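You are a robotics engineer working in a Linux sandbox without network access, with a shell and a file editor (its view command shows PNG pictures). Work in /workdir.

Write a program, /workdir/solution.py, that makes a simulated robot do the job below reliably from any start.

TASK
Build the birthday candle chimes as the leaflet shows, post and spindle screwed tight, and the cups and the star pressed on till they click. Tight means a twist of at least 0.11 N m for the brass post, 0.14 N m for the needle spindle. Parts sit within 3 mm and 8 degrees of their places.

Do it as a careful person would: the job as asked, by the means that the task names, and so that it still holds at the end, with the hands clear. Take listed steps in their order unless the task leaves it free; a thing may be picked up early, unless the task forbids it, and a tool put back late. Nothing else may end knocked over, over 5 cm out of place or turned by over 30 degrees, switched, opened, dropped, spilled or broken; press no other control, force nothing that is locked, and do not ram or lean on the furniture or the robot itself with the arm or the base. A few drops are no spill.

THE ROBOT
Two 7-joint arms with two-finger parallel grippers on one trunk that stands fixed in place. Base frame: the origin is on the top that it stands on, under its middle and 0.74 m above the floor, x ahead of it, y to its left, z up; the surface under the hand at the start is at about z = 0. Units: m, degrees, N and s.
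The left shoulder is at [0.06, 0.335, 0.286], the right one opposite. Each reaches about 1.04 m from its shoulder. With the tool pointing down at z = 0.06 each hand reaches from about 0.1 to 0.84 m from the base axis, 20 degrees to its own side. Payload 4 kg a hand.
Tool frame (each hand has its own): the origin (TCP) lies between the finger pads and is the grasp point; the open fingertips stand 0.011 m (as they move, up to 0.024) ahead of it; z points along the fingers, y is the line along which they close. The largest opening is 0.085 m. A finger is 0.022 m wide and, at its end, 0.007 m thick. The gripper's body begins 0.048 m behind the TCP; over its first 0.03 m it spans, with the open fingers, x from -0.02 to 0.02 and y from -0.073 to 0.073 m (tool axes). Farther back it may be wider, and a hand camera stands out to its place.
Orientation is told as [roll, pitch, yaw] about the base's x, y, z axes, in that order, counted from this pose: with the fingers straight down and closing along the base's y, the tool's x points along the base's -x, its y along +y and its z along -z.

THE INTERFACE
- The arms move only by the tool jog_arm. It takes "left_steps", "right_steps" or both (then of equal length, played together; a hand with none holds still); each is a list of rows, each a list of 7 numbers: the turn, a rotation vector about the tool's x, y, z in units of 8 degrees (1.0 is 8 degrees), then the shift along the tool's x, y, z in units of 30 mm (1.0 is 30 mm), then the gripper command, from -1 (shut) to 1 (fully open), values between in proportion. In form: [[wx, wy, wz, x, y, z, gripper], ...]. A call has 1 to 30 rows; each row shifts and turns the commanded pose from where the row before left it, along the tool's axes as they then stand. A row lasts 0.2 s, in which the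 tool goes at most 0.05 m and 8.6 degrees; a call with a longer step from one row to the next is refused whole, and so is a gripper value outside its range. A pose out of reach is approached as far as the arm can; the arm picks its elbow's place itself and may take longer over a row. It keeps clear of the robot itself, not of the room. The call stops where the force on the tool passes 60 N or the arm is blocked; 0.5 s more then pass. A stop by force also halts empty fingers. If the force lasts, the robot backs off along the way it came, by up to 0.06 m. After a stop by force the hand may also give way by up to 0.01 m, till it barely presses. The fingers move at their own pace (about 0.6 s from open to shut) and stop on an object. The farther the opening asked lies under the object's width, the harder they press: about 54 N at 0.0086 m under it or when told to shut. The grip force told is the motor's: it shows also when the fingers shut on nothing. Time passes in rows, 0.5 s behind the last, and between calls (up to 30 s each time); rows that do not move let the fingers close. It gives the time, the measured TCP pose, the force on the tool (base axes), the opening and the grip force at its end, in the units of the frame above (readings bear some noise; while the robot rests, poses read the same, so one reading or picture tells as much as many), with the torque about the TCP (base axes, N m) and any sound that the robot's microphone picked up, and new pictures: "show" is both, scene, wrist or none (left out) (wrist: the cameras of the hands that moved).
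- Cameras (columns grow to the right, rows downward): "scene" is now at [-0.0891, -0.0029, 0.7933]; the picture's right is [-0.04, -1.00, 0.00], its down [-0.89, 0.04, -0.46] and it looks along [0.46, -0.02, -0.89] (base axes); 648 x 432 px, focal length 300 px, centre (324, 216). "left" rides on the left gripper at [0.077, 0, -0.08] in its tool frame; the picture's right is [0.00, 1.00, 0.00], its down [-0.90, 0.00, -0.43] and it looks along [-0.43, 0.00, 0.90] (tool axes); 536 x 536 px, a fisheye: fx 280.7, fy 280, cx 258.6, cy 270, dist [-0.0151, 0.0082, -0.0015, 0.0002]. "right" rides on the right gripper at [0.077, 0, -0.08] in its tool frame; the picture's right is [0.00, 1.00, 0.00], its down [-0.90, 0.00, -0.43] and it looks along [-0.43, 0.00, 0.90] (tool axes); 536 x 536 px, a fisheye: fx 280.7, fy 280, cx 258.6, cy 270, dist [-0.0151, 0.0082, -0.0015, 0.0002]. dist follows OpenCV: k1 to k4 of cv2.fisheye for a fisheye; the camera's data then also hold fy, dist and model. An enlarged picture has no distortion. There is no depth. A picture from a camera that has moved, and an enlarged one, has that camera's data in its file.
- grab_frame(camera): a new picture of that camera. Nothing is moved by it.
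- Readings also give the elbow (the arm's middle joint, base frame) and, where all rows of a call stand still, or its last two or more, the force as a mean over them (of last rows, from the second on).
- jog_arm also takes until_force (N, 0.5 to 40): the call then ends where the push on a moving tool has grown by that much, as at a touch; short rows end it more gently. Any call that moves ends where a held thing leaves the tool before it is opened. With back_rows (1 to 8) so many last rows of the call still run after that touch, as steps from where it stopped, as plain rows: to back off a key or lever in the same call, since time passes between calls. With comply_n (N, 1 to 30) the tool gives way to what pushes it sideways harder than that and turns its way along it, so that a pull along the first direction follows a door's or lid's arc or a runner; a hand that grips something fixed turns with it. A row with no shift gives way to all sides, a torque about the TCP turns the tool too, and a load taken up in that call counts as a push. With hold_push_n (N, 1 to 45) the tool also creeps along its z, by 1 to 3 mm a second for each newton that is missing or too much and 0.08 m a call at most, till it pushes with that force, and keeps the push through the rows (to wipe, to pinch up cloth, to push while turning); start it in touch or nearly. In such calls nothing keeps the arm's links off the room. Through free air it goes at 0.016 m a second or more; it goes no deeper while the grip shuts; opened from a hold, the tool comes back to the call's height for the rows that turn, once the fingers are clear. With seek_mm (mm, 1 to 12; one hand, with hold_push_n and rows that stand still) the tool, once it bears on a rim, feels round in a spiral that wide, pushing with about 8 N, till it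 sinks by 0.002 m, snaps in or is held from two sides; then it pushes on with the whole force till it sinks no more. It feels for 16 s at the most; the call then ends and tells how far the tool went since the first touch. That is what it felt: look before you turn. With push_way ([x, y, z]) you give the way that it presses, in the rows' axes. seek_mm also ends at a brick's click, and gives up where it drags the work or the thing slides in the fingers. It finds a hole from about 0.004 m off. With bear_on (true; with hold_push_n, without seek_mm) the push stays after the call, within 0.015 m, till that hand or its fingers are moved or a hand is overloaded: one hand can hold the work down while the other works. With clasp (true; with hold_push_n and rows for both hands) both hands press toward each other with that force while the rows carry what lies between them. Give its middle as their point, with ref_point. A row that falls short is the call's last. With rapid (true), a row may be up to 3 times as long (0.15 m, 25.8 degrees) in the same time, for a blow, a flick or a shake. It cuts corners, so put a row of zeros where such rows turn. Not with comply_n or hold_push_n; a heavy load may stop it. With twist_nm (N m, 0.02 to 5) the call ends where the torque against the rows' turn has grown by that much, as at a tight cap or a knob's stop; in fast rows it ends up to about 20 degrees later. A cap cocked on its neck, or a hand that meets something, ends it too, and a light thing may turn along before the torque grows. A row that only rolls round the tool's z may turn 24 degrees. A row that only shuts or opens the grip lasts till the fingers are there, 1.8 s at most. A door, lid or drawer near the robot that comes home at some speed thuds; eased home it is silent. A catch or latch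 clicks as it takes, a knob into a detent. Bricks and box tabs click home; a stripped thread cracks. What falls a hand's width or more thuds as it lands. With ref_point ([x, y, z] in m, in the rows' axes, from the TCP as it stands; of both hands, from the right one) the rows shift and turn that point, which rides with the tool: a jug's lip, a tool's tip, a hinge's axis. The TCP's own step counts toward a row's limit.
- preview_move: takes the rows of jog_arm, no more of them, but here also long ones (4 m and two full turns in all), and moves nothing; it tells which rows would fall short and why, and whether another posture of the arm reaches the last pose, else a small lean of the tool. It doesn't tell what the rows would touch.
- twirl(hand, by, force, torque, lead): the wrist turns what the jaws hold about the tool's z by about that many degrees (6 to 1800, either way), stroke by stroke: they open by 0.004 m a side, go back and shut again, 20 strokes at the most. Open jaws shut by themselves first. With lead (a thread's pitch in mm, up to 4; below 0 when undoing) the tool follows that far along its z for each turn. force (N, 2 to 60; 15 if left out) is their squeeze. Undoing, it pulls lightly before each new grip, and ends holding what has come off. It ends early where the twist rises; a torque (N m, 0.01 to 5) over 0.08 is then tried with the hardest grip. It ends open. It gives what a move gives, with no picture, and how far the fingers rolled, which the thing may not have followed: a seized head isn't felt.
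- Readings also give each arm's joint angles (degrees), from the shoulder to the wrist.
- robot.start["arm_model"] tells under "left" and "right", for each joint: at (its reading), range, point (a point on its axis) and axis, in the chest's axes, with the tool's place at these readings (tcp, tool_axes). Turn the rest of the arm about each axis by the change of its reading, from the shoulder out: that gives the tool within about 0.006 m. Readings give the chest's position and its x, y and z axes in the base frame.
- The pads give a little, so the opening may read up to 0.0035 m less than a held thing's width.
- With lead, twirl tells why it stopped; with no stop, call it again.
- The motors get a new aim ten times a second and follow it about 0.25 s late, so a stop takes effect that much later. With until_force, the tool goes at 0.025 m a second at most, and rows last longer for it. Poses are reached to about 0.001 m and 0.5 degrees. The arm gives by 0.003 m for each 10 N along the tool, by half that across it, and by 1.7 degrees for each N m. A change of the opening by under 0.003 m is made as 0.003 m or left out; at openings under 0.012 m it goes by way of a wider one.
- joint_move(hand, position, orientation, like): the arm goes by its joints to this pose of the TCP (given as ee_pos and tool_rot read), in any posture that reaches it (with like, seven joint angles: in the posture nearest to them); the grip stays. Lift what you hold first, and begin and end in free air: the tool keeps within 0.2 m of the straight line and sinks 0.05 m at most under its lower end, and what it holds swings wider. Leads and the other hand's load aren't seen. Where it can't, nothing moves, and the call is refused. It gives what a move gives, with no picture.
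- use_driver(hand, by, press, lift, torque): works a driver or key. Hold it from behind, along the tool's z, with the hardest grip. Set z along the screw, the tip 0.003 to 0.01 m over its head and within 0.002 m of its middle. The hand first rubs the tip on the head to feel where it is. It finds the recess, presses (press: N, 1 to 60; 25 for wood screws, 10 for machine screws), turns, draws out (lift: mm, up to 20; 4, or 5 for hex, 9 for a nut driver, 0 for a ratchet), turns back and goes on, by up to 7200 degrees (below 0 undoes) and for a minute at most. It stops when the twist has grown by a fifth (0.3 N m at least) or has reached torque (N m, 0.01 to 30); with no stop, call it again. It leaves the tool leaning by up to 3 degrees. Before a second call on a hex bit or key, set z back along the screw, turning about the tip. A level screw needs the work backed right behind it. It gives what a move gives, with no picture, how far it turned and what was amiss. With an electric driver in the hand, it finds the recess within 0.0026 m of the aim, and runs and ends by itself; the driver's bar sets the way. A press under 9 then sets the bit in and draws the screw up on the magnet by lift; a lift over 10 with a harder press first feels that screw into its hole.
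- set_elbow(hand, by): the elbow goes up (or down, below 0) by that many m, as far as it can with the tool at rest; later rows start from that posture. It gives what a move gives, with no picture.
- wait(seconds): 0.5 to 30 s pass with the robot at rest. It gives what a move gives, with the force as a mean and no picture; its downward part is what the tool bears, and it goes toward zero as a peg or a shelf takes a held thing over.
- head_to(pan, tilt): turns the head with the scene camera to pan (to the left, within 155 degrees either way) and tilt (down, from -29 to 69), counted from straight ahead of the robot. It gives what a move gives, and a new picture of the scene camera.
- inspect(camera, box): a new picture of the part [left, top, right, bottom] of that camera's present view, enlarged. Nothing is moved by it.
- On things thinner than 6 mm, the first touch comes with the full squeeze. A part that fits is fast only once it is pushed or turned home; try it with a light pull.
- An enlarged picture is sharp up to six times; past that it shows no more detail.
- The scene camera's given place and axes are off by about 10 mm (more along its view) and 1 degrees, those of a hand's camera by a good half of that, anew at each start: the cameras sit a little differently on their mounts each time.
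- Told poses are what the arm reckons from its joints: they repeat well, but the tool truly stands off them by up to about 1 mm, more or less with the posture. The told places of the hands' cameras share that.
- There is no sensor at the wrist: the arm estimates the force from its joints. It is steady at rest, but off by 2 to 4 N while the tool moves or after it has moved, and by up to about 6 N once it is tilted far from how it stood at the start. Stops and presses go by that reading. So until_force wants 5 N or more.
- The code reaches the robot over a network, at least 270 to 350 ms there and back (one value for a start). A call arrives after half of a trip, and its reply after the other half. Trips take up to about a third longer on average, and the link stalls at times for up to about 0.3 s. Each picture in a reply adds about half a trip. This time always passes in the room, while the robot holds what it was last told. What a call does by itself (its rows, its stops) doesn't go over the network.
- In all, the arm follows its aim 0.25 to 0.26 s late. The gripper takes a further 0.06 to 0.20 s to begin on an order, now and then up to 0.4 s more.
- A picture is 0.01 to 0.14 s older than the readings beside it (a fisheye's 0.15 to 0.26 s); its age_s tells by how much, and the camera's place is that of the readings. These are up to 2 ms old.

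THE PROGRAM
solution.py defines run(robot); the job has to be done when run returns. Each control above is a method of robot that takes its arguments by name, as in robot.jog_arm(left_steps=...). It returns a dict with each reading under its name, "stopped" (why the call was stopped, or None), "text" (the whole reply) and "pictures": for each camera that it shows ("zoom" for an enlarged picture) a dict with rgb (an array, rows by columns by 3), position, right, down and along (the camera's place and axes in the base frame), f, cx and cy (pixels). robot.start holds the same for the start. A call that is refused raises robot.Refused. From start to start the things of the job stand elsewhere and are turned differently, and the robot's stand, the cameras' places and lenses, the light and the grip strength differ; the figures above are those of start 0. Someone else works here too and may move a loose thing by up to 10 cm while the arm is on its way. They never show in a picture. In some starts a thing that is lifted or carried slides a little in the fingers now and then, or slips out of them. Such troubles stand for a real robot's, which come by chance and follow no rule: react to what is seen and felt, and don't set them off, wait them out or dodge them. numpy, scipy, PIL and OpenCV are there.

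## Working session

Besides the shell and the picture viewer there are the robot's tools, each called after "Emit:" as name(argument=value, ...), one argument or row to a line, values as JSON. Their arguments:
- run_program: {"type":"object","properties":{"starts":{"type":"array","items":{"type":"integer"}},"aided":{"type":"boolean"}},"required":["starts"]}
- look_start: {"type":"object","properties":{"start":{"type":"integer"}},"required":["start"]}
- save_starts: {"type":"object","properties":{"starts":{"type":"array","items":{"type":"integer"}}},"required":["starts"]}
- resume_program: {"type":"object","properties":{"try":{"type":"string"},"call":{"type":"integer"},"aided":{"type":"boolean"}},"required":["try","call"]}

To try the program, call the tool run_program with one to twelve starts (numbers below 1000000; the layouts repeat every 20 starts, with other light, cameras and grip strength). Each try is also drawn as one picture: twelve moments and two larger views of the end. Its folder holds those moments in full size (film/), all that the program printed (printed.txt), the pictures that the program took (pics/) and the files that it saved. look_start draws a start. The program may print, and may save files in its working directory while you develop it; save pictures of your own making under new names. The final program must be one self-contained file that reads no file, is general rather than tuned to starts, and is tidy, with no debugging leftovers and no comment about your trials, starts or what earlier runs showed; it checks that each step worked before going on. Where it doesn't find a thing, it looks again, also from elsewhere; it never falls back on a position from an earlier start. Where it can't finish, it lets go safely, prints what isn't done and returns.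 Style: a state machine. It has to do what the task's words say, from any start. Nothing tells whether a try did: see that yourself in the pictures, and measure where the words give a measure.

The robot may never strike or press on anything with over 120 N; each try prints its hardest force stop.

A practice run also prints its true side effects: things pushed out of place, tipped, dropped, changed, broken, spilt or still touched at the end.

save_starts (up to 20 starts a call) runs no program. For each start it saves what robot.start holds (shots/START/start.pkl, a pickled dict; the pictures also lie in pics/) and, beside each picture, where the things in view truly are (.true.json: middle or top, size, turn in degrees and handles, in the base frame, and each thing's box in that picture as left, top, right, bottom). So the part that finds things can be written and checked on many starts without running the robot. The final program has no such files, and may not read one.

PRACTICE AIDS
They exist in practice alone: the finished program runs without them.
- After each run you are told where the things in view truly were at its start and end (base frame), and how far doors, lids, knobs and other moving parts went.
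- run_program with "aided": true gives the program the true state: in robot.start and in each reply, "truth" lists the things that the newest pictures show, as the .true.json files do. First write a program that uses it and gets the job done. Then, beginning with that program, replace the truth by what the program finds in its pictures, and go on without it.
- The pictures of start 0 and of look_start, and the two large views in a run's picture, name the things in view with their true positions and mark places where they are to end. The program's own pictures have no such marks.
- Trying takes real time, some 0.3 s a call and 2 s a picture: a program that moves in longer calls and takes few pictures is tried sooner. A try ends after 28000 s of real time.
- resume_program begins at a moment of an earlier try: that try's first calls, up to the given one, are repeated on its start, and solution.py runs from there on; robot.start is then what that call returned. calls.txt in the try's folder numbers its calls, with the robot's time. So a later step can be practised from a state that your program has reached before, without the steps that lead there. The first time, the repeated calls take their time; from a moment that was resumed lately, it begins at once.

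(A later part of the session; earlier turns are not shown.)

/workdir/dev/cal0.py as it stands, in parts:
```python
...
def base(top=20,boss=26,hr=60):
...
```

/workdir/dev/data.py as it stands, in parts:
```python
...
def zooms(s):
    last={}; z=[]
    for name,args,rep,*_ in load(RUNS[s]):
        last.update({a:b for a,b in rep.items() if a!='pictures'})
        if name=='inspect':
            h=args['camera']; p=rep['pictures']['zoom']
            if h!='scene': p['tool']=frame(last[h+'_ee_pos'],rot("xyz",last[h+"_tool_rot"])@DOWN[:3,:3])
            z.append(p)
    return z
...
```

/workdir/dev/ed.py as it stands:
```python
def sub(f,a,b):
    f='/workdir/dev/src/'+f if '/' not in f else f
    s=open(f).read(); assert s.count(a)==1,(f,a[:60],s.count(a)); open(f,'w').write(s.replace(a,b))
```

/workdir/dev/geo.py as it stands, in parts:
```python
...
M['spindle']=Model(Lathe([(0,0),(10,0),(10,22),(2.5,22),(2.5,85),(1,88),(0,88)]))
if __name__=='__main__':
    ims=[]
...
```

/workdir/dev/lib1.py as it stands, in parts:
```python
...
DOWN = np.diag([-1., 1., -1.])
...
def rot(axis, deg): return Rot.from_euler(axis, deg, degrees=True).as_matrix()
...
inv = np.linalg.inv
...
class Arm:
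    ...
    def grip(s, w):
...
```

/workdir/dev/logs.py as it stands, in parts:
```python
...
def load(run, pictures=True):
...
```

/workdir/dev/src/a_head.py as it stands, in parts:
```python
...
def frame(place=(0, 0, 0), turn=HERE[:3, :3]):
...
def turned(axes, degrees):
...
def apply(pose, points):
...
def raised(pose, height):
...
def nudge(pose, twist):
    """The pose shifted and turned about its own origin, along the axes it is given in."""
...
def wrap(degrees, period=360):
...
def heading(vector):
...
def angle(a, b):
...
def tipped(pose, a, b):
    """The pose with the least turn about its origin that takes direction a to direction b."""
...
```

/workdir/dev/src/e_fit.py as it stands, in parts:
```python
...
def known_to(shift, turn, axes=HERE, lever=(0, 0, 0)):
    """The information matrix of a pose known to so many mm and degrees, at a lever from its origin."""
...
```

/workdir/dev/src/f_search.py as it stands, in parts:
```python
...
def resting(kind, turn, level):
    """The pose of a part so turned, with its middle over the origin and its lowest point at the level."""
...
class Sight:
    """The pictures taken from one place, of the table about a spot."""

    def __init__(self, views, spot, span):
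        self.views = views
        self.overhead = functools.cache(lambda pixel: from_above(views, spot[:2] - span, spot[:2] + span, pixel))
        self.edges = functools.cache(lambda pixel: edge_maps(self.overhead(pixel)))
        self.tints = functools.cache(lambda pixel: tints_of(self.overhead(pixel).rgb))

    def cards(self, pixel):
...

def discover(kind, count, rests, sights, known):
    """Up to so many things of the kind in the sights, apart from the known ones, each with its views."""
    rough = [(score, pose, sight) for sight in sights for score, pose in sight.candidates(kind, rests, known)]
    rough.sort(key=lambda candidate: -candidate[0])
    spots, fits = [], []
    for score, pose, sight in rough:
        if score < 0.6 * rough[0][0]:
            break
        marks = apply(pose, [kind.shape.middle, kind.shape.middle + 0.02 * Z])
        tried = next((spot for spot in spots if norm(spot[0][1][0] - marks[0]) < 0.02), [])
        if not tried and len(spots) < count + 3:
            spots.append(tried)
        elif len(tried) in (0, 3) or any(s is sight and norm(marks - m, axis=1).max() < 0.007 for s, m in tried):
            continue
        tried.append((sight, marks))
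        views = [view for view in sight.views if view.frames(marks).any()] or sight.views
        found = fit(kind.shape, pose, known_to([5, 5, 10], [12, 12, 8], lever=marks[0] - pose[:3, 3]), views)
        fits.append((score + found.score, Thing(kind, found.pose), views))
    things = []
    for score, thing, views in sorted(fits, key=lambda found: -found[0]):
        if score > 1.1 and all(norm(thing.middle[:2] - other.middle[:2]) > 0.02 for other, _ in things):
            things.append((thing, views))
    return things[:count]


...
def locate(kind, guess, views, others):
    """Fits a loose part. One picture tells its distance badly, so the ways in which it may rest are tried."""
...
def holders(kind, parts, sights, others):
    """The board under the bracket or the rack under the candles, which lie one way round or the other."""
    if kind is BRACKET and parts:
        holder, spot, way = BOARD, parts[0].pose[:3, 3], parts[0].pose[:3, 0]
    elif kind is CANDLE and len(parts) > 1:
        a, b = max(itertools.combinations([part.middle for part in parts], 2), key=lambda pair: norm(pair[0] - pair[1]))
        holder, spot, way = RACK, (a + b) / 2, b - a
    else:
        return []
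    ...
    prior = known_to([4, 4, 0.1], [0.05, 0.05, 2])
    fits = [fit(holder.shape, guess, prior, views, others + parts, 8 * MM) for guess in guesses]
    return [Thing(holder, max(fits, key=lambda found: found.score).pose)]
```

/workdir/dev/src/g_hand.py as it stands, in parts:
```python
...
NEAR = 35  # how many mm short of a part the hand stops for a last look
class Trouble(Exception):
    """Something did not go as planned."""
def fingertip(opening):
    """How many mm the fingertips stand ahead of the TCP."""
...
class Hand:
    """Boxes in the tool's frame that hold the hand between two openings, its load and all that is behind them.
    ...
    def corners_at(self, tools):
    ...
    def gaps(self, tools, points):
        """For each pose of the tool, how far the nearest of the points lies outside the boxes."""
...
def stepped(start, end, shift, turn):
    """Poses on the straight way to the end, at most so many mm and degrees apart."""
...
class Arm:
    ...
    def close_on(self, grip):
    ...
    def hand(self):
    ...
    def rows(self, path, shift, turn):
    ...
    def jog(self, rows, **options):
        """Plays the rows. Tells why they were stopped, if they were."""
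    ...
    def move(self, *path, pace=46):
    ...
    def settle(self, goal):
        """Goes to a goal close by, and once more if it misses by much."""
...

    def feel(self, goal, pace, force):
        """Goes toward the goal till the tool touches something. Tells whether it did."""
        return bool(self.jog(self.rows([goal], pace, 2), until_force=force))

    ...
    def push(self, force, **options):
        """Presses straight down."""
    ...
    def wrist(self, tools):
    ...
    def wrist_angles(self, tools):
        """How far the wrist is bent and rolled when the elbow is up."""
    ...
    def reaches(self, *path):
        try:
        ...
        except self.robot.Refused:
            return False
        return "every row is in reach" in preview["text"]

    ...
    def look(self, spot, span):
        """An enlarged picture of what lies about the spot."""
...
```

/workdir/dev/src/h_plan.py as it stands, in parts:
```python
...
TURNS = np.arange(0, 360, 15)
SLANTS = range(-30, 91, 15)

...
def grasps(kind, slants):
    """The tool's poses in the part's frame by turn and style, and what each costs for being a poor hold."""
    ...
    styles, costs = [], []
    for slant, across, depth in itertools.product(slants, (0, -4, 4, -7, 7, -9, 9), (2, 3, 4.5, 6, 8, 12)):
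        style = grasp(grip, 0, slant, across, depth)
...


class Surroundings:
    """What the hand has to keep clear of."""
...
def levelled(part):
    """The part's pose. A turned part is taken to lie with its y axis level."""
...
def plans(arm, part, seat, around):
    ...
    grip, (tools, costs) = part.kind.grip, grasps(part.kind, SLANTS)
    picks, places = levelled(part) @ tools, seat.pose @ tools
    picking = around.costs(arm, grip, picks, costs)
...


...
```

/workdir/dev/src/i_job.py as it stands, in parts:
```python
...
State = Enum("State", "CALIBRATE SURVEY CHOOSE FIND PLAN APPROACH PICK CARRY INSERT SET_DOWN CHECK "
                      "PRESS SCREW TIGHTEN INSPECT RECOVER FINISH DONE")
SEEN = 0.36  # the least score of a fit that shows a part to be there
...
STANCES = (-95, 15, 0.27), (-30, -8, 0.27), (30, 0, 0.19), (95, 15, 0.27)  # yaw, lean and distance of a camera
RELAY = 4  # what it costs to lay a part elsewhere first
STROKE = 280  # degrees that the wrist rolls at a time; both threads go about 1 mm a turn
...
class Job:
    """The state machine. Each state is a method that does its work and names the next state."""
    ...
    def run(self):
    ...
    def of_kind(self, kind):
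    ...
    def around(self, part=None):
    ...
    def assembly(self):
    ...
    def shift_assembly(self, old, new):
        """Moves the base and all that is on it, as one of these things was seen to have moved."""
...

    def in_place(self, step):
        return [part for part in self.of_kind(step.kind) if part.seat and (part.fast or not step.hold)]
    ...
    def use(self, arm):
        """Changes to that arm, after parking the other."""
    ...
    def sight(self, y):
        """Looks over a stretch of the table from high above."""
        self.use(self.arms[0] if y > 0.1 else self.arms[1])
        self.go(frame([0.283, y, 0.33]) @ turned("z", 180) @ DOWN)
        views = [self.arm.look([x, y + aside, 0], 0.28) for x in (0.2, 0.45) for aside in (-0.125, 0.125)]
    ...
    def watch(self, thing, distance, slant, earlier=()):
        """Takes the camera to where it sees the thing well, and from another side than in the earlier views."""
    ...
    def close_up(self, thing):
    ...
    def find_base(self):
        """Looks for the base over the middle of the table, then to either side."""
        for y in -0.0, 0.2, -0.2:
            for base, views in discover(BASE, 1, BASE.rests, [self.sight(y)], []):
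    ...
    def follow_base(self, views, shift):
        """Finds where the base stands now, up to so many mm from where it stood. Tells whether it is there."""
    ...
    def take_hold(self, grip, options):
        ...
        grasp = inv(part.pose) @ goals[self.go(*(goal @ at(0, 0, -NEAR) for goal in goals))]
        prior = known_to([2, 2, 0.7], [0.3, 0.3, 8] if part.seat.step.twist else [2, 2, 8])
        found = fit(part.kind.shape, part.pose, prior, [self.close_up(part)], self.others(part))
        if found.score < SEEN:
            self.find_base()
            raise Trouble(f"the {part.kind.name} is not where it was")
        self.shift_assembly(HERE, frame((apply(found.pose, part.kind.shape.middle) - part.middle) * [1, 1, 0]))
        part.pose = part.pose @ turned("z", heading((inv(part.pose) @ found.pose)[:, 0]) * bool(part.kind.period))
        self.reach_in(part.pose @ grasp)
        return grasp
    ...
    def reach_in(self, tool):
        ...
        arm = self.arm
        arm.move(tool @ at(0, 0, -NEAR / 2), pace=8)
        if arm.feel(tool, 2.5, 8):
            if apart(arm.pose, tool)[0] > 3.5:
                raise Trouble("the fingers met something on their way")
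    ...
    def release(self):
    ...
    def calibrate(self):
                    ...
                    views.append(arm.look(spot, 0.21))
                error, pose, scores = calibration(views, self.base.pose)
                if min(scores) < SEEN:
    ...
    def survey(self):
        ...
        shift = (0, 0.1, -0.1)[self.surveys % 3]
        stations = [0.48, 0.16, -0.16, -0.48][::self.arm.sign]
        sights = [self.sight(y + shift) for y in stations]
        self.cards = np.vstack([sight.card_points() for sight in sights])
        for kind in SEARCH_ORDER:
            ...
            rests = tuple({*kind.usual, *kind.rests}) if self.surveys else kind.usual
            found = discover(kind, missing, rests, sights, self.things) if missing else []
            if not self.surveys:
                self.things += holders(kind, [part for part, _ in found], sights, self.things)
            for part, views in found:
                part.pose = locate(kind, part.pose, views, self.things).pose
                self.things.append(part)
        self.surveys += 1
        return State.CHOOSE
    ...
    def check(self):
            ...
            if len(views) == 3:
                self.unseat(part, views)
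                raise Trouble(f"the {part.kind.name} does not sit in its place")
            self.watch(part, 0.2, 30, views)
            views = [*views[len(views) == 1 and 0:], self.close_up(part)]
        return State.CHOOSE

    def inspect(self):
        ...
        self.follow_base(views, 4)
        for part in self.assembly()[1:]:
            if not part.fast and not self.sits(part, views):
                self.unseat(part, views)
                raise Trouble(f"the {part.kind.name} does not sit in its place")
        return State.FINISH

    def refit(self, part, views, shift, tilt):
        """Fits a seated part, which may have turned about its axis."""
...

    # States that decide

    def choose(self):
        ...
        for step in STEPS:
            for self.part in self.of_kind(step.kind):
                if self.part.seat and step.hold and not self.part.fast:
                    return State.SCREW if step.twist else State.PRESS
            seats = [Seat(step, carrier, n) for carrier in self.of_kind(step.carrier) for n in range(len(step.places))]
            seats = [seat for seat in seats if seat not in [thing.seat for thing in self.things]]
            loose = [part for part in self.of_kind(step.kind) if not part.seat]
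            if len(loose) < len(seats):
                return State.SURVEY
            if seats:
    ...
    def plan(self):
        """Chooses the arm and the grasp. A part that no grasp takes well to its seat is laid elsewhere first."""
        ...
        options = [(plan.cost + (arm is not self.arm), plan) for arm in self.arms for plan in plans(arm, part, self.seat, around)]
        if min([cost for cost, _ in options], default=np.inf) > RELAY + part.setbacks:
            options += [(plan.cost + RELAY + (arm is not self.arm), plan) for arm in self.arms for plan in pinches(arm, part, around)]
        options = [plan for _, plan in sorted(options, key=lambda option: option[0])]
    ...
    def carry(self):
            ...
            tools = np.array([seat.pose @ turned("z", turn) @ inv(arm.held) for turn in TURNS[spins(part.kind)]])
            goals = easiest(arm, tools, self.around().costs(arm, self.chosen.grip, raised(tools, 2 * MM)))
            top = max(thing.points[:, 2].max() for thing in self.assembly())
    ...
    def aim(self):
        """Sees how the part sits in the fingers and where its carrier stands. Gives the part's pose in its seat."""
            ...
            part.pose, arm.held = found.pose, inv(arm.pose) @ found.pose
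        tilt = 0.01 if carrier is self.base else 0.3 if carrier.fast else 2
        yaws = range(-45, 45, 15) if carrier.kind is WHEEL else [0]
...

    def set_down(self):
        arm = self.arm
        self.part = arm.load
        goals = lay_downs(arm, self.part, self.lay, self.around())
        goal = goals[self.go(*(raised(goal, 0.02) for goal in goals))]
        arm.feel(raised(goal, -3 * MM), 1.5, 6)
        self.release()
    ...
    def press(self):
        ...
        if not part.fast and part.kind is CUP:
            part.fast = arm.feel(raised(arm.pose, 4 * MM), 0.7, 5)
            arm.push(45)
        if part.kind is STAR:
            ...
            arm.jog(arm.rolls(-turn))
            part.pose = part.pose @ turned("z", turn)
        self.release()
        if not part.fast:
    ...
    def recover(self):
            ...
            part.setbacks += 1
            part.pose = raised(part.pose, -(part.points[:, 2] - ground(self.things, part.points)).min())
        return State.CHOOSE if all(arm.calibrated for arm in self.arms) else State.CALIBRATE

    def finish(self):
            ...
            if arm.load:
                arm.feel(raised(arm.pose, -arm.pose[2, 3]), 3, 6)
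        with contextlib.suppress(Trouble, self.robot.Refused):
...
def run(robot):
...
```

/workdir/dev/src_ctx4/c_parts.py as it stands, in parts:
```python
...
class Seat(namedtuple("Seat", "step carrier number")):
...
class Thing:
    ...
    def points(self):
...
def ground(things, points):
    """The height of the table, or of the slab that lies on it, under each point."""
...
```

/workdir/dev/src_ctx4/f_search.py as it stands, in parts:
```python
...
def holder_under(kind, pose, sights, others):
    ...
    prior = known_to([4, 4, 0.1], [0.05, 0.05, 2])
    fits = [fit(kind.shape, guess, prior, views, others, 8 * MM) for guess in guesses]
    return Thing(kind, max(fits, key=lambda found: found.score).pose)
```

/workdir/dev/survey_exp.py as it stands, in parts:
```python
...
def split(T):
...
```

```bash
cd /workdir && cat > /tmp/e3.py <<'E'
exec(open('/workdir/dev/ed.py').read())
J='i_job.py'
sub(J,'''    def in_place(self, step):''','''    def correct(self, thing, pose):
        """Takes in where a thing of the assembly was seen: the base may have slid, and the thing may have turned."""
        self.shift_assembly(HERE, frame((apply(pose, thing.kind.shape.middle) - thing.middle) * [1, 1, 0]))
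        if thing.kind.period:
            thing.pose = frame(thing.pose[:3, 3], rot("z", heading(pose[:, 0])))

    def refit(self, thing, views, shift, tilt):
        """Fits a thing of the assembly. The wheel and the star are free to turn."""
        prior = known_to(shift, [tilt, tilt, 6 if thing.kind.period else 0.1], lever=thing.middle - thing.pose[:3, 3])
        others = [other for other in self.things if other is not thing]
        return max((fit(thing.kind.shape, thing.pose @ turned("z", yaw), prior, views, others)
                    for yaw in ((0, -15, 15) if thing.kind in (WHEEL, STAR) else (0,))), key=lambda found: found.score)

    def sits(self, part, views):
        found = self.refit(part, views, 1.5, 3)
        off = apply(found.pose, part.kind.shape.middle) - part.middle
        return found.score > SEEN and norm(off) < 3 * MM and angle(found.pose[:3, 2], Z) < 8

    def unseat(self, part, views):
        part.pose, part.seat = self.refit(part, views, 6, 15).pose, None
        raise Trouble(f"the {part.kind.name} does not sit in its place")

    def in_place(self, step):''')
s=open('/workdir/dev/src/'+J).read()
a=s.index('    def refit(self, part, views, shift, tilt):'); b=s.index('    # States that decide')
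open('/workdir/dev/src/'+J,'w').write(s[:a]+s[b:])
sub(J,'''        self.use(self.arms[0] if y > 0.1 else self.arms[1])
''','')
sub(J,'for y in -0.0, 0.2, -0.2:','for y in 0, 0.2, -0.2:')
sub(J,'''        prior = known_to([2, 2, 0.7], [0.3, 0.3, 8] if part.seat.step.twist else [2, 2, 8])
        found = fit(part.kind.shape, part.pose, prior, [self.close_up(part)], self.others(part))
        if found.score < SEEN:
            self.find_base()
            raise Trouble(f"the {part.kind.name} is not where it was")
        self.shift_assembly(HERE, frame((apply(found.pose, part.kind.shape.middle) - part.middle) * [1, 1, 0]))
        part.pose = part.pose @ turned("z", heading((inv(part.pose) @ found.pose)[:, 0]) * bool(part.kind.period))
''','''        found = self.refit(part, [self.close_up(part)], [2, 2, 0.7], 1)
        if found.score < SEEN - 0.1:
            self.find_base()
            raise Trouble(f"the {part.kind.name} is not where it was")
        self.correct(part, found.pose)
''')
sub(J,'''        arm.move(tool @ at(0, 0, -NEAR / 2), pace=8)
        if arm.feel(tool, 2.5, 8):
''','''        if arm.feel(tool @ at(0, 0, -0.7 * NEAR), tool, pace=2.5, force=8):
''')
sub('g_hand.py','''    def feel(self, goal, pace, force):
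        """Goes toward the goal till the tool touches something. Tells whether it did."""
        return bool(self.jog(self.rows([goal], pace, 2), until_force=force))''','''    def feel(self, *path, pace=1.5, force=6):
        """Goes along the path till the tool touches something. Tells whether it did."""
        return bool(self.jog(self.rows(path, pace, 2), until_force=force))''')
sub(J,'''        self.find_base()
        for arm in reversed(self.arms):''','''        self.use(self.arms[1])
        self.find_base()
        for arm in reversed(self.arms):''')
sub(J,'''        stations = [0.48, 0.16, -0.16, -0.48][::self.arm.sign]
        sights = [self.sight(y + shift) for y in stations]
''','''        sights = []
        for y in (0.16, 0.48, -0.48, -0.16)[::self.arm.sign]:
            self.use(self.arms[y < 0])
            sights.append(self.sight(y + shift))
''')
sub(J,'''            found = discover(kind, missing, rests, sights, self.things) if missing else []
            if not self.surveys:
                self.things += holders(kind, [part for part, _ in found], sights, self.things)
            for part, views in found:
                part.pose = locate(kind, part.pose, views, self.things).pose
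                self.things.append(part)
''','''            for part, views in discover(kind, missing, rests, sights, self.things) if missing else []:
                part.pose = locate(kind, part.pose, views, self.things).pose
                self.things.append(part)
            if not self.surveys:
                self.things += holders(kind, self.of_kind(kind), sights, self.things)
''')
sub('f_search.py','others + parts, 8 * MM','others, 8 * MM')
sub(J,'''                self.unseat(part, views)
                raise Trouble(f"the {part.kind.name} does not sit in its place")
            self.watch(part, 0.2, 30, views)
            views = [*views[len(views) == 1 and 0:], self.close_up(part)]
''','''                self.unseat(part, views)
            self.watch(part, 0.2, 30, views)
            self.follow_base([self.arm.look(self.base.middle, 0.22)], 8)
            views.append(self.close_up(part))
''')
sub(J,'''        for part in self.assembly()[1:]:
            if not part.fast and not self.sits(part, views):
                self.unseat(part, views)
                raise Trouble(f"the {part.kind.name} does not sit in its place")
''','''        for part in self.assembly()[1:]:
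            if not part.fast and not self.sits(part, views):
                self.part = part
                self.unseat(part, views)
''')
sub(J,'''            for self.part in self.of_kind(step.kind):
                if self.part.seat and step.hold and not self.part.fast:
                    return State.SCREW if step.twist else State.PRESS
''','''            for part in self.of_kind(step.kind):
                if part.seat and step.hold and not part.fast:
                    self.part = part
                    return State.SCREW if step.twist else State.PRESS
''')
sub(J,'''            if len(loose) < len(seats):
''','''            if seats and not loose:
''')
s=open('/workdir/dev/src/'+J).read()
a=s.index('        tilt = 0.01 if carrier'); b=s.index('    def set_down')
s=s[:a]+'''        found = self.refit(carrier, [self.close_up(carrier)], [2, 2, 0.5], 2 if carrier.kind in (BRACKET, WHEEL) else 0.2)
        pose = seat.pose
        if found.score > SEEN - 0.1:
            self.correct(carrier, found.pose)
            pose = found.pose @ seat.step.places[seat.number]
        spin = heading((inv(pose) @ tipped(part.pose, part.pose[:3, 2], Z))[:, 0])
        return pose @ turned("z", spin - wrap(spin, 90) * bool(part.kind.period))

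    def insert(self):
        """Lowers the part into its seat by touch. Where it catches on the rim, it feels round for the way in."""
        part, seat, step, arm = self.part, self.seat, self.seat.step, self.arm
        caught = (step.loose + max(2.5, 0.35 * (step.entry - step.loose))) * MM
        for _ in range(3):
            arm.move(raised(arm.pose, (seat.pose - part.pose)[2, 3] + (step.entry + 15) * MM), pace=15)
            pose = self.aim()
            tool = pose @ inv(arm.held)
            arm.settle(raised(tool, (step.entry + 3) * MM))
            arm.feel(raised(tool, (step.loose - 4) * MM))
            if (part.pose - pose)[2, 3] > caught or step.entry - step.loose < 4:
                arm.push(8, seek_mm=3)
            if (part.pose - pose)[2, 3] < caught:
                yaw = heading((pose if part.kind.period else seat.pose)[:, 0])
                self.release()
                part.seat, part.pose = seat, frame(seat.pose[:3, 3] + step.loose * MM * Z, rot("z", yaw))
                return State.CHECK
        raise Trouble(f"the {part.kind.name} does not go in")

'''+s[b:]
open('/workdir/dev/src/'+J,'w').write(s)
sub(J,'arm.feel(raised(goal, -3 * MM), 1.5, 6)','arm.feel(raised(goal, -3 * MM))')
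sub(J,'''            part.fast = arm.feel(raised(arm.pose, 4 * MM), 0.7, 5)
''','''            arm.move(arm.pose)
            part.fast = arm.feel(raised(arm.pose, 4 * MM), pace=0.7, force=5)
''')
sub(J,'''            part.pose = part.pose @ turned("z", turn)
''','''            for thing in part, part.seat.carrier:
                thing.pose = thing.pose @ turned("z", turn)
''')
sub(J,'arm.feel(raised(arm.pose, -arm.pose[2, 3]), 3, 6)','arm.feel(raised(arm.pose, -arm.pose[2, 3]), pace=3)')
sub(J,'''            part.pose = raised(part.pose, -(part.points[:, 2] - ground(self.things, part.points)).min())
''','''            height = (part.points[:, 2] - ground(self.things, part.points)).min()
            part.pose = raised(part.pose, -height * (height > 0.02))
''')
E
python3 /tmp/e3.py
cat > dev/mock.py <<'E'
"""A light stand-in for the robot and the vision, to catch logic errors."""
exec(open('/workdir/dev/data.py').read())
import time,sys,traceback
R=pickle.load(open('/workdir/dev/found.pkl','rb')); K={k.name:k for k in (BASE,BRACKET,WHEEL,POST,CANDLE,BELL,CUP,SPINDLE,STAR,BOARD,RACK)}
class Mock:
    class Refused(Exception): pass
    def __init__(s,n):
        s.start=pickle.load(open(f'/workdir/shots/{n}/start.pkl','rb')); s.t=0; s.calls=0; s.pics=0; s.job=None; s.worst=(1,None)
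        s.pose={h:frame(s.start[h+'_ee_pos'],rot('xyz',s.start[h+'_tool_rot']))@DOWN for h in('left','right')}
        s.open={'left':85,'right':85}; s.inner={'left':0,'right':0}; s.roll={h:s.start[h+'_joint angles'][6]*(1 if h=='left' else -1) for h in s.pose}; s.tq=0
    def arm(s,h): return s.job.arms[h=='right']
    def reply(s,stopped=None,text=''):
        r={'stopped':stopped,'text':text}
        for h,p in s.pose.items():
            r[h+'_ee_pos']=p[:3,3].tolist(); r[h+'_tool_rot']=Rotation.from_matrix((p@DOWN)[:3,:3]).as_euler('xyz',degrees=True).tolist()
            r[h+'_width']=max(s.open[h],s.inner[h])*MM; r[h+'_finger_force']=30. if s.inner[h]>s.open[h] else 0.
            r[h+'_contact_force']=[0,0,0]; r[h+'_ft_torque']=[0,0,0.3*(s.inner[h]>s.open[h])]; r[h+'_joint angles']=[0]*6+[s.roll[h]*(1 if h=='left' else -1)]
        return r
    def walk(s,h,rows,fine=False):
        p=s.pose[h]; out=[]
        for r in rows:
            q=p@nudge(HERE,np.r_[np.array(r[3:6])*0.03,np.radians(r[:3])*8]); out+=stepped(p,q,40,8) if fine else [q]; p=q
        return out
    def rolled(s,h,P):
        j=np.unwrap(s.arm(h).wrist_angles(np.array([s.pose[h]]+P))[1],period=360); return s.roll[h]+j-j[0]
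    def bad(s,h,P):
        a=s.arm(h); P2=np.array(P); reach=norm(a.wrist(P2),axis=-1); j=s.rolled(h,P)
        return (reach<0.235).any() or (reach>0.735).any() or (a.wrist_angles(P2)[0]>118).any() or (abs(j)>170).any()
    def preview_move(s,**k):
        (key,rows),=k.items(); h=key[:-6]; s.t+=0.35
        if len(rows)>30: raise s.Refused('rows')
        return {'text':'short' if s.bad(h,s.walk(h,rows,True)) else 'every row is in reach'}
    def jog_arm(s,until_force=None,hold_push_n=None,push_way=None,seek_mm=None,**k):
        (key,rows),=k.items(); h=key[:-6]; s.t+=0.85+0.2*len(rows); s.calls+=1; a=s.arm(h)
        for r in rows:
            pure=not any(r[3:6]) and not any(r[:2])
            assert norm(r[3:6])*30<=50 and norm(r[:3])*8<=(24 if pure else 8.6) and -1<=r[6]<=1,r
        P=s.walk(h,rows); o=(rows[-1][6]+1)*42.5
        if s.bad(h,P): print('   !! out of reach in',s.state)
        if not until_force and s.job.things and len(rows)>3:
            pts=Surroundings([t for t in s.job.things if t is not a.load and t is not s.job.part],s.job.cards).coarse
            if len(pts):
                g=a.hand.gaps(np.array(P),pts).min()
                if g<0.002 and s.state not in('pick','insert'): print('   !! gap %.0f mm in'%(g*1e3),s.state)
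        s.roll[h]=s.rolled(h,P)[-1]; s.pose[h]=P[-1]
        if o<s.open[h]-0.01:
            s.t+=0.5; s.inner[h]=s.width if s.width else 0
        elif o>s.open[h]+0.01: s.inner[h]=0; s.t+=0.5
        s.open[h]=o; s.width=0
        return s.reply(text='heard: snap' if hold_push_n and hold_push_n>20 else '')
    def wait(s,seconds): s.t+=seconds; return s.reply()
    def joint_move(s,hand,position,orientation,like):
        s.pose[hand]=frame(position,rot('xyz',orientation))@DOWN; s.roll[hand]=s.arm(hand).wrist_angles(s.pose[hand])[1]; s.t+=5; print('   unwind in',s.state); return s.reply()
    def inspect(s,camera,box):
        assert min(box)>=0 and max(box)<=536,box
        s.t+=0.5; s.pics+=1; return {'pictures':{'zoom':dict(rgb=np.zeros((536,536,3),np.uint8),f=800,cx=268,cy=268)}}
def trial(n,verbose=False):
    T=[Thing(K[k],p.copy()) for k,p in R[n][0]]; G=globals()
    G['fit']=lambda shape,expected,prior,views,others=(),reach=0: Fit(expected,prior,0.7)
    G['locate']=lambda kind,guess,views,others: Fit(guess,None,0.7)
    G['discover']=lambda kind,count,rests,sights,known: [(Thing(kind,t.pose.copy()),sights[0].views) for t in T if t.kind is kind][:count] if len(sights)>1 or kind is BASE else []
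    G['holders']=lambda kind,*a: [t for t in T if t.kind is {BRACKET:BOARD,CANDLE:RACK}.get(kind)]
    G['calibration']=lambda views,base:(HERE,base,[0.7]); Sight.card_points=lambda s:R[n][1][::1][:len(R[n][1])] if s.views else 0
    m=Mock(n); m.width=0; job=m.job=Job(m); out=[]
    for a in job.arms:
        def close(grip,a=a): m.width=grip.width; Arm.close_on(a,grip)
        a.close_on=close
    for st in State:
        name=st.name.lower()
        if hasattr(job,name):
            def f(name=name,g=getattr(job,name)):
                m.state=name; t=time.process_time(); r=g(); m.t+=time.process_time()-t
                if name=='pick': out.append(f'{job.part.kind.name[:3]}:{job.arm.side[0]}{job.chosen.cost:.1f}'+('*' if job.chosen.place is None else ''))
                if verbose: print(f'{m.t:6.0f}',name,job.part and job.part.kind.name,job.arm.side,'%.1fs'%(time.process_time()-t))
                return r
            setattr(job,name,f)
    t=time.time()
    try: job.run()
    except Exception: traceback.print_exc()
    print(n,' '.join(out),f'robot {m.t:.0f}s calls {m.calls} pics {m.pics} real {time.time()-t:.0f}s',flush=True)
if __name__=='__main__':
    a=[int(x) for x in sys.argv[1:]]
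    for n in a: trial(n,len(a)==1)
E
export OMP_NUM_THREADS=1; timeout 550 python3 dev/mock.py 3 2>&1 | tail -150 | cut -c1-170 | awk '{printf "%s%s", $0, (NR%3? "   |   " : "\n")}'
```

```text
   263 press cup right 0.4s   |      270 choose cup left 0.2s   |      275 find cup left 0.5s
   277 plan cup left 1.2s   |      282 approach cup left 0.2s   |      289 pick cup left 0.1s
   295 carry cup left 0.3s   |      306 insert cup left 0.1s   |      306 check cup left 0.0s
   306 choose cup left 0.0s   |      321 press cup left 0.4s   |      321 choose cup left 0.0s
   328 find cup left 0.5s   |      330 plan cup left 1.0s   |      333 approach cup left 0.1s
   340 pick cup left 0.1s   |      345 carry cup left 0.2s   |      356 insert cup left 0.0s
   356 check cup left 0.0s   |      356 choose cup left 0.0s   |      372 press cup left 0.3s
   372 choose cup left 0.0s   |      377 find cup left 0.4s   |      384 plan cup right 1.7s
   391 approach cup right 0.3s   |      398 pick cup right 0.1s   |      403 carry cup right 0.2s
   413 insert cup right 0.1s   |      414 check cup right 0.0s   |      414 choose cup right 0.0s
   429 press cup right 0.3s   |      436 choose candle left 0.2s   |      440 find candle left 0.5s
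   442 plan candle left 1.2s   |      447 approach candle left 0.2s   |      455 pick candle left 0.1s
   460 carry candle left 0.2s   |      472 insert candle left 0.1s   |      472 check candle left 0.0s
   472 choose candle left 0.0s   |      477 find candle left 0.5s   |      479 plan candle left 1.4s
   483 approach candle left 0.3s   |      490 pick candle left 0.1s   |      495 carry candle left 0.3s
   507 insert candle left 0.1s   |      507 check candle left 0.0s   |      507 choose candle left 0.0s
   512 find candle left 0.6s   |      514 plan candle left 1.1s   |      518 approach candle left 0.2s
   525 pick candle left 0.1s   |      529 carry candle left 0.2s   |      541 insert candle left 0.1s
   541 check candle left 0.0s   |      541 choose candle left 0.0s   |      546 find candle left 0.6s
   548 plan candle left 1.4s   |      552 approach candle left 0.2s   |      559 pick candle left 0.1s
   564 carry candle left 0.2s   |      575 insert candle left 0.1s   |      576 check candle left 0.0s
   581 choose bracket right 0.2s   |      586 find bracket right 0.5s   |      592 plan bracket left 1.2s
   600 approach bracket left 0.2s   |      608 pick bracket left 0.1s   |      612 carry bracket left 0.3s
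   623 insert bracket left 0.0s   |      623 check bracket left 0.0s   |      623 choose spindle left 0.0s
   628 find spindle left 0.6s   |      630 plan spindle left 1.5s   |      635 approach spindle left 0.2s
   642 pick spindle left 0.1s   |      654 set_down spindle left 0.7s   |      654 choose spindle left 0.0s
   658 find spindle left 0.3s   |      660 plan spindle left 1.2s   |      670 approach spindle left 0.3s
   677 pick spindle left 0.1s   |      688 set_down spindle left 0.8s   |      688 choose spindle left 0.0s
   693 find spindle left 0.5s   |      694 plan spindle left 1.4s   |      703 approach spindle left 0.2s
   710 pick spindle left 0.1s   |      720 set_down spindle left 0.7s   |      720 choose spindle left 0.0s
   725 find spindle left 0.4s   |      726 plan spindle left 1.3s   |      736 approach spindle left 0.3s
   744 pick spindle left 0.1s   |      754 set_down spindle left 0.7s   |      754 choose spindle left 0.0s
   759 find spindle left 0.4s   |      760 plan spindle left 1.2s   |      766 approach spindle left 0.2s
   773 pick spindle left 0.1s   |      783 set_down spindle left 0.8s   |      783 choose spindle left 0.0s
   788 find spindle left 0.5s   |      790 plan spindle left 1.3s   |      794 approach spindle left 0.2s
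   801 pick spindle left 0.1s   |      812 set_down spindle left 0.7s   |      812 choose spindle left 0.0s
   816 find spindle left 0.4s   |      818 plan spindle left 1.2s   |      823 approach spindle left 0.2s
   830 pick spindle left 0.1s   |      841 set_down spindle left 0.8s   |      841 choose spindle left 0.0s
   846 find spindle left 0.5s   |      847 plan spindle left 1.1s   |      856 approach spindle left 0.2s
   863 pick spindle left 0.1s   |      873 set_down spindle left 0.7s   |      873 choose spindle left 0.0s
   878 find spindle left 0.4s   |      879 plan spindle left 1.3s   |      890 approach spindle left 0.3s
   898 pick spindle left 0.1s   |      908 set_down spindle left 0.7s   |      908 choose spindle left 0.0s
   913 find spindle left 0.5s   |      914 plan spindle left 1.3s   |      919 approach spindle left 0.2s
   926 pick spindle left 0.1s   |      936 set_down spindle left 0.6s   |      936 choose spindle left 0.0s
   941 find spindle left 0.3s   |      942 plan spindle left 0.9s   |      946 approach spindle left 0.1s
   953 pick spindle left 0.0s   |      964 set_down spindle left 0.6s   |      964 choose spindle left 0.0s
   968 find spindle left 0.3s   |      970 plan spindle left 1.1s   |      977 approach spindle left 0.2s
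   984 pick spindle left 0.1s   |      995 set_down spindle left 0.8s   |      995 choose spindle left 0.0s
Not done: spindle, 1 of 1.   |   Not done: bell, 2 of 2.   |   Not done: wheel, 1 of 1.
Not done: star, 1 of 1.   |     1001 finish spindle left 0.2s   |   3 pos:r0.0 cup:r3.5 cup:l0.5 cup:l0.4 cup:r0.2 can:l0.2 can:l0.8 can:l0.7 can:l0.8 bra:l1.9 spi:l1.7* spi:l1.9* spi:l1.9* spi:l1.9* spi:l1.9* spi:l1.9* spi:l1.9* spi:l1.9
```

```bash
cd /workdir && export OMP_NUM_THREADS=1 && cat > /tmp/p4.py <<'E'
exec(open('/tmp/p1.py').read().split('def work')[0])
def build(upto):
    T=[Thing(BASE,frame([0.3,0,0]))]
    for step in STEPS:
        seats=[Seat(step,c,n) for c in T if c.kind is step.carrier for n in range(len(step.places))]
        if step.kind is upto: return T,seats[0]
        T+=[Thing(step.kind,s.pose,s) for s in seats]
arm=Arm(Rb,'right'); arm.roll=0; arm.strain=lambda t: np.zeros(t.shape[:-2])
for kind,rest in ((SPINDLE,(0,97)),(STAR,(97,0)),(CUP,(0,41)),(CUP,(0,0)),(BELL,(0,0)),(BELL,(0,24)),(CANDLE,(0,0)),(BRACKET,(0,0)),(WHEEL,(0,0))):
    T,seat=build(kind); part=Thing(kind,frame([0.3,-0.25,0])@resting(kind,rot('xy',rest),0)); around=Surroundings(T,np.zeros((0,3))); around.sides=np.array([-1,1])
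    tools,costs=grasps(kind,SLANTS); c1=around.costs(arm,kind.grip,part.pose@tools,costs); c2=around.costs(arm,kind.grip,seat.pose@tools)
    print(kind.name,rest); tot=c1.min(0)+c2.min(0)
    sl=np.round(np.degrees(np.arctan2(-tools[0,:,0,2],-tools[0,:,2,2])))
    for k in np.argsort(np.where(np.isfinite(tot),tot,50+c1.min(0)))[:5]:
        m=apply(inv(tools[0,k]),[0,0,(kind.grip.low+kind.grip.high)/2000])/MM; t=c1[:,k].argmin(); P=part.pose@tools[t,k]
        print('   slant',sl[k],'across %.0f depth %.1f own %.2f pick %.2f place %.2f'%(m[0],fingertip(kind.grip.width)-m[2],costs[t,k],c1[t,k],c2[:,k].min()),'lean %.0f low %.1f'%(angle(P[:3,2],-Z),Hand(kind.grip.width,kind.grip.width+9).corners_at(P)[:,2].min()*1e3), 'n',np.isfinite(c2[:,k]).sum())
E
python3 /tmp/p4.py
```

```text
spindle (0, 97)
   slant 75.0 across -4 depth 3.0 own 0.53 pick 0.74 place 2.93 lean 22 low 3.9 n 12
   slant 75.0 across -7 depth 2.0 own 1.19 pick 1.42 place 2.25 lean 22 low 3.7 n 12
   slant 75.0 across -7 depth 3.0 own 0.95 pick 1.47 place 2.25 lean 22 low 2.8 n 12
   slant 75.0 across -4 depth 2.0 own 0.89 pick 1.09 place 2.71 lean 22 low 4.8 n 12
   slant 75.0 across -4 depth 4.5 own 0.28 pick 0.94 place 2.93 lean 22 low 2.5 n 12
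star (97, 0)
   slant 60.0 across 7 depth 3.0 own 0.87 pick 1.95 place 1.44 lean 37 low 2.4 n 24
   slant 60.0 across 7 depth 2.0 own 1.34 pick 2.06 place 1.44 lean 37 low 3.2 n 24
   slant 75.0 across 7 depth 3.0 own 0.86 pick 1.32 place 2.25 lean 22 low 2.9 n 24
   slant 60.0 across 9 depth 3.0 own 1.59 pick 2.20 place 1.44 lean 37 low 3.6 n 24
   slant 60.0 across 9 depth 2.0 own 1.76 pick 2.31 place 1.44 lean 37 low 4.4 n 24
cup (0, 41)
   slant -0.0 across 0 depth 8.0 own 0.10 pick 0.77 place 0.00 lean 41 low 7.2 n 14
   slant 15.0 across -4 depth 6.0 own 0.43 pick 0.70 place 0.09 lean 26 low 8.5 n 11
   slant 15.0 across -0 depth 4.5 own 0.50 pick 0.77 place 0.09 lean 26 low 11.6 n 9
   slant -0.0 across -4 depth 8.0 own 0.21 pick 0.89 place 0.00 lean 41 low 9.9 n 16
   slant -0.0 across 4 depth 8.0 own 0.21 pick 0.89 place 0.00 lean 41 low 4.6 n 16
cup (0, 0)
   slant -0.0 across 0 depth 8.0 own 0.10 pick 0.10 place 0.00 lean 0 low 15.5 n 14
   slant -0.0 across -4 depth 8.0 own 0.21 pick 0.21 place 0.00 lean 0 low 15.5 n 16
   slant -0.0 across 4 depth 8.0 own 0.21 pick 0.21 place 0.00 lean 0 low 15.5 n 16
   slant -0.0 across 0 depth 6.0 own 0.34 pick 0.34 place 0.00 lean 0 low 17.5 n 14
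   slant -0.0 across 7 depth 8.0 own 0.44 pick 0.44 place 0.00 lean 0 low 15.5 n 16
bell (0, 0)
   slant -0.0 across 0 depth 2.0 own 1.00 pick 1.79 place 0.00 lean 0 low 2.0 n 14
   slant -0.0 across -4 depth 2.0 own 1.11 pick 1.90 place 0.00 lean 0 low 2.0 n 16
   slant -0.0 across 4 depth 2.0 own 1.11 pick 1.90 place 0.00 lean 0 low 2.0 n 16
   slant -0.0 across -7 depth 2.0 own 1.34 pick 2.13 place 0.00 lean 0 low 2.0 n 14
   slant -0.0 across 7 depth 2.0 own 1.34 pick 2.13 place 0.00 lean 0 low 2.0 n 14
bell (0, 24)
   slant 15.0 across 4 depth 6.0 own 0.24 pick 0.28 place 0.09 lean 9 low 4.0 n 9
   slant 15.0 across -0 depth 6.0 own 0.13 pick 0.29 place 0.09 lean 9 low 3.3 n 9
   slant 30.0 across -0 depth 6.0 own 0.09 pick 0.13 place 0.36 lean 6 low 3.9 n 9
   slant 15.0 across -0 depth 4.5 own 0.39 pick 0.42 place 0.09 lean 9 low 4.8 n 9
   slant 30.0 across -4 depth 6.0 own 0.20 pick 0.22 place 0.36 lean 6 low 4.3 n 7
candle (0, 0)
   slant -0.0 across 0 depth 6.0 own 0.00 pick 0.00 place 0.00 lean 0 low 55.0 n 24
   slant -0.0 across 0 depth 8.0 own 0.00 pick 0.00 place 0.00 lean 0 low 53.0 n 24
   slant -0.0 across 0 depth 12.0 own 0.00 pick 0.00 place 0.00 lean 0 low 49.0 n 24
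   slant -0.0 across 0 depth 4.5 own 0.08 pick 0.08 place 0.00 lean 0 low 56.5 n 24
   slant -0.0 across -4 depth 6.0 own 0.11 pick 0.11 place 0.00 lean 0 low 55.0 n 24
bracket (0, 0)
   slant -0.0 across 0 depth 2.0 own 1.00 pick 1.79 place 0.79 lean 0 low 2.0 n 24
   slant -0.0 across -4 depth 2.0 own 1.11 pick 1.90 place 0.79 lean 0 low 2.0 n 24
   slant -0.0 across 4 depth 2.0 own 1.11 pick 1.90 place 0.79 lean 0 low 2.0 n 24
   slant -0.0 across -7 depth 2.0 own 1.34 pick 2.13 place 0.79 lean 0 low 2.0 n 24
   slant -0.0 across 7 depth 2.0 own 1.34 pick 2.13 place 0.79 lean 0 low 2.0 n 24
wheel (0, 0)
   slant -0.0 across 0 depth 12.0 own 0.13 pick 0.13 place 0.00 lean 0 low 65.8 n 24
   slant -0.0 across -4 depth 12.0 own 0.24 pick 0.24 place 0.00 lean 0 low 65.8 n 24
   slant -0.0 across 4 depth 12.0 own 0.24 pick 0.24 place 0.00 lean 0 low 65.8 n 24
   slant -0.0 across 0 depth 8.0 own 0.29 pick 0.29 place 0.00 lean 0 low 69.8 n 24
   slant -0.0 across 4 depth 8.0 own 0.40 pick 0.40 place 0.00 lean 0 low 69.8 n 24
```

```bash
cd /workdir && export OMP_NUM_THREADS=1 && cat > /tmp/e4.py <<'E'
exec(open('/workdir/dev/ed.py').read())
sub('h_plan.py','SLANTS = range(-30, 91, 15)','SLANTS = -30, -15, 0, 15, 30, 45, 52, 60, 68, 75, 90')
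sub('h_plan.py','(2, 3, 4.5, 6, 8, 12)','(-1, 0.5, 2, 3, 4.5, 6, 8, 12)')
sub('h_plan.py','levelled(part) @ tools, seat.pose @ tools','levelled(part) @ tools, raised(seat.pose, seat.step.loose * MM) @ tools')
J='i_job.py'
sub(J,'raised(tools, 2 * MM)','raised(tools, (seat.step.loose + 2) * MM)')
sub(J,'RELAY = 4 ','RELAY = 5 ')
sub(J,'> RELAY + part.setbacks:','> RELAY:')
sub(J,'(plan.cost + RELAY + (arm is not self.arm), plan)','(plan.cost + RELAY + part.setbacks + (arm is not self.arm), plan)')
sub(J,'''        self.part = arm.load
''','''        self.part = arm.load
        self.part.setbacks += 1
''')
E
python3 /tmp/e4.py; sed -i 's/,(CUP,(0,41)).*:$/):/; s/c2=around.costs(arm,kind.grip,seat.pose@tools)/c2=around.costs(arm,kind.grip,raised(seat.pose,seat.step.loose*MM)@tools)/' /tmp/p4.py; python3 /tmp/p4.py
(timeout 560 python3 dev/mock.py 1 2 3 4 5 6 7 8 9 > /tmp/m1.txt 2>&1 &  timeout 560 python3 dev/mock.py 10 11 12 13 14 15 16 17 18 > /tmp/m2.txt 2>&1; wait); cat /tmp/m1.txt /tmp/m2.txt | cut -c1-330
```

```text
spindle (0, 97)
   slant 75.0 across 0 depth 4.5 own 0.00 pick 0.20 place 2.29 lean 22 low 4.0 n 12
   slant 68.0 across 0 depth 4.5 own 0.10 pick 0.66 place 1.97 lean 29 low 3.0 n 12
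   slant 60.0 across -0 depth 3.0 own 0.60 pick 1.29 place 1.46 lean 37 low 3.3 n 12
   slant 68.0 across 0 depth 3.0 own 0.56 pick 0.90 place 1.86 lean 29 low 4.3 n 12
   slant 60.0 across 0 depth 2.0 own 0.84 pick 1.39 place 1.44 lean 37 low 4.1 n 12
star (97, 0)
   slant 52.0 across 7 depth 3.0 own 0.87 pick 2.31 place 1.08 lean 45 low 2.2 n 24
   slant 60.0 across 7 depth 3.0 own 0.87 pick 1.95 place 1.44 lean 37 low 2.4 n 24
   slant 68.0 across 7 depth 3.0 own 0.86 pick 1.60 place 1.85 lean 29 low 2.6 n 24
   slant 52.0 across 7 depth 2.0 own 1.34 pick 2.41 place 1.08 lean 45 low 2.9 n 24
   slant 60.0 across 7 depth 2.0 own 1.34 pick 2.06 place 1.44 lean 37 low 3.2 n 24
   !! out of reach in screw
   !! gap -9 mm in screw
   unwind in screw
   !! gap -9 mm in carry
1 pos:r0.1 cup:r0.5 cup:r3.5 cup:r0.2 cup:r0.8 can:r0.1 can:r0.1 can:r0.1 can:r0.1 bra:l2.4 spi:r4.8 bel:r1.6 bel:l1.5 whe:r0.4 sta:l0.9* sta:l5.8 robot 1073s calls 359 pics 148 real 55s
   !! out of reach in carry
   unwind in carry
   !! gap 2 mm in carry
Not done: star, 1 of 1.
2 pos:r0.6 cup:r1.0 cup:l0.3 cup:l0.2 cup:r2.5 can:r0.0 can:r0.1 can:l0.1 can:l0.1 bra:l2.1 spi:r5.9 bel:l2.8 bel:r5.1 whe:r0.2 sta:r0.9* sta:r1.1* sta:r1.8* sta:r1.8* sta:r1.8* sta:r1.8* sta:r1.8* sta:r1.8* sta:l1.1* sta:r2.6* sta:l1.1* sta:l1.8* robot 1364s calls 449 pics 170 real 80s
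   !! out of reach in screw
   !! gap -19 mm in screw
   unwind in screw
   !! gap -3 mm in carry
   !! gap -7 mm in approach
3 pos:r0.0 cup:r3.4 cup:l0.5 cup:l0.4 cup:r0.2 can:l0.2 can:l0.8 can:l0.7 can:l0.8 bra:l1.5 spi:l5.1 bel:r1.5 bel:l2.0 whe:r0.2 sta:r6.2 robot 1045s calls 352 pics 145 real 53s
   unwind in plan
plan: there is no way to grasp the spindle
   unwind in plan
plan: there is no way to grasp the spindle
   unwind in plan
plan: there is no way to grasp the spindle
   !! gap -14 mm in carry
Not done: star, 1 of 1.
4 pos:r0.1 cup:l2.2 cup:l2.4 cup:l1.8 cup:l1.2 can:l0.3 can:l0.1 can:l0.9 can:l0.2 bra:r2.6 spi:l4.7 bel:l3.8 bel:l1.5 whe:r0.3 sta:r0.9* sta:l1.0* sta:r1.1* sta:l1.0* sta:r1.8* sta:l1.6* sta:r1.8* sta:l1.8* sta:l1.2* sta:l1.0* sta:l1.6* sta:l1.6* robot 1566s calls 475 pics 176 real 104s
   !! gap -3 mm in carry
   !! gap -25 mm in screw
   !! gap 0 mm in carry
5 pos:r0.0 cup:r0.5 cup:r4.8 cup:l0.4 cup:l0.6 can:l0.7 can:l0.1 can:l0.8 can:l0.4 bra:l1.8 spi:r7.8 bel:r1.6 bel:r5.5 whe:r0.3 sta:r5.7 robot 1026s calls 346 pics 145 real 61s
carry: the right arm finds no way there
   !! gap -4 mm in recover
   !! gap 2 mm in set_down
   !! gap -12 mm in carry
6 pos:r0.0 cup:r0.2 cup:l1.8 cup:l0.2 cup:r1.0 can:r0.1 can:l0.0 can:l0.1 can:l0.1 bra:l1.5 spi:r7.6 spi:r5.8 bel:l1.7 bel:r1.6 whe:l1.0 sta:r1.3* sta:r7.0 robot 1126s calls 373 pics 151 real 75s
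   !! out of reach in carry
   unwind in carry
   !! gap -11 mm in carry
7 pos:r0.0 cup:r0.5 cup:r0.4 cup:l0.4 cup:l0.1 can:l0.0 can:l0.0 can:l0.2 can:l0.0 bra:l1.5 spi:l4.1 bel:l1.9 bel:l1.5 whe:r0.3 sta:r0.7* sta:r1.5* sta:l7.1 robot 1116s calls 373 pics 151 real 62s
   unwind in carry
8 pos:r0.0 cup:r0.2 cup:l2.0 cup:l1.2 cup:l0.7 can:l0.1 can:l0.1 can:l0.1 can:l0.1 bra:r2.6 spi:r4.3 bel:l1.5 bel:l1.7 whe:r0.5 sta:r5.3 robot 1020s calls 345 pics 145 real 57s
   !! gap -3 mm in carry
Not done: star, 1 of 1.
10 pos:r0.7 cup:r0.4 cup:r1.2 cup:r0.6 cup:l4.3 can:l0.0 can:l0.2 can:l0.1 can:l0.5 bra:l1.6 spi:l1.7* spi:l4.5 bel:r1.9 bel:r1.7 whe:r0.3 sta:r7.1* sta:r1.6* sta:r2.0* sta:r2.0* sta:r2.0* sta:r2.0* sta:r2.3* sta:r2.3* sta:l1.6* sta:r4.3* sta:l1.6* sta:r5.5* robot 1354s calls 453 pics 173 real 81s
   !! out of reach in carry
   unwind in carry
   !! gap -41 mm in carry
   !! gap -51 mm in screw
   !! gap -3 mm in carry
11 pos:r0.0 cup:r0.3 cup:r0.2 cup:l0.2 cup:l6.2 can:l0.0 can:l0.1 can:l0.1 can:l0.1 bra:l1.5 spi:l4.6 bel:l1.5 bel:l2.5 whe:r0.2 sta:r0.8* sta:r1.6* sta:r1.6* sta:r1.6* sta:r1.7* sta:r1.7* sta:r1.7* sta:r1.7* sta:r1.7* sta:r1.7* sta:l1.6* sta:r8.8 robot 1393s calls 465 pics 178 real 82s
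   !! gap -11 mm in carry
   !! out of reach in screw
   !! gap -36 mm in screw
   unwind in screw
   unwind in carry
12 pos:r0.0 cup:r0.2 cup:r0.3 cup:r0.2 cup:r1.9 can:l0.0 can:l0.1 can:l0.0 can:l0.0 bra:l1.5 spi:l4.1 bel:l1.5 bel:r0.8 whe:r0.4 sta:l6.7 robot 1081s calls 357 pics 145 real 55s
   !! gap -20 mm in carry
13 pos:r0.0 cup:r0.3 cup:r2.3 cup:l0.4 cup:l0.6 can:l0.0 can:l0.1 can:l0.1 can:l0.1 bra:l1.6 spi:r5.7 bel:l1.7 bel:r1.4 whe:r0.3 sta:l0.8* sta:l1.6* sta:r7.0 robot 1123s calls 374 pics 151 real 60s
   !! gap 2 mm in carry
Not done: star, 1 of 1.
14 pos:r0.0 cup:r0.1 cup:r0.1 cup:l4.1 cup:l0.4 can:l0.0 can:l0.1 can:l0.1 can:l0.1 bra:l1.9 spi:r4.5 bel:l2.0 bel:l1.7 whe:r0.3 sta:r0.7* sta:l1.5* sta:r1.5* sta:l2.2* sta:r1.9* sta:r2.1* sta:r1.7* sta:r1.7* sta:r1.9* sta:r1.9* sta:r1.9* sta:r1.9* robot 1462s calls 457 pics 170 real 103s
   !! gap -20 mm in carry
   unwind in plan
plan: there is no way to grasp the star
   unwind in plan
plan: there is no way to grasp the star
   unwind in plan
plan: there is no way to grasp the star
   unwind in plan
plan: there is no way to grasp the star
   unwind in plan
plan: there is no way to grasp the star
   unwind in plan
plan: there is no way to grasp the star
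Not done: star, 1 of 1.
15 pos:r0.0 cup:r0.2 cup:l1.0 cup:r2.6 cup:l0.4 can:l0.0 can:l0.1 can:l0.1 can:l0.1 bra:r2.4 spi:r4.1 bel:r2.0 bel:l1.5 whe:r0.4 robot 1011s calls 335 pics 146 real 66s
   !! gap 2 mm in carry
Not done: star, 1 of 1.
16 pos:r0.0 cup:r0.8 cup:l1.4 cup:l0.3 cup:l0.5 can:l0.1 can:l0.1 can:l0.1 can:l0.1 bra:r2.4 spi:r4.8 bel:r4.8 bel:r1.6 whe:r0.2 sta:l2.5* sta:r1.2* sta:l1.4* sta:r1.2* sta:l1.7* sta:r1.9* sta:l1.7* sta:r1.8* sta:r1.1* sta:r1.1* sta:r1.7* sta:r1.7* robot 1431s calls 454 pics 170 real 102s
```

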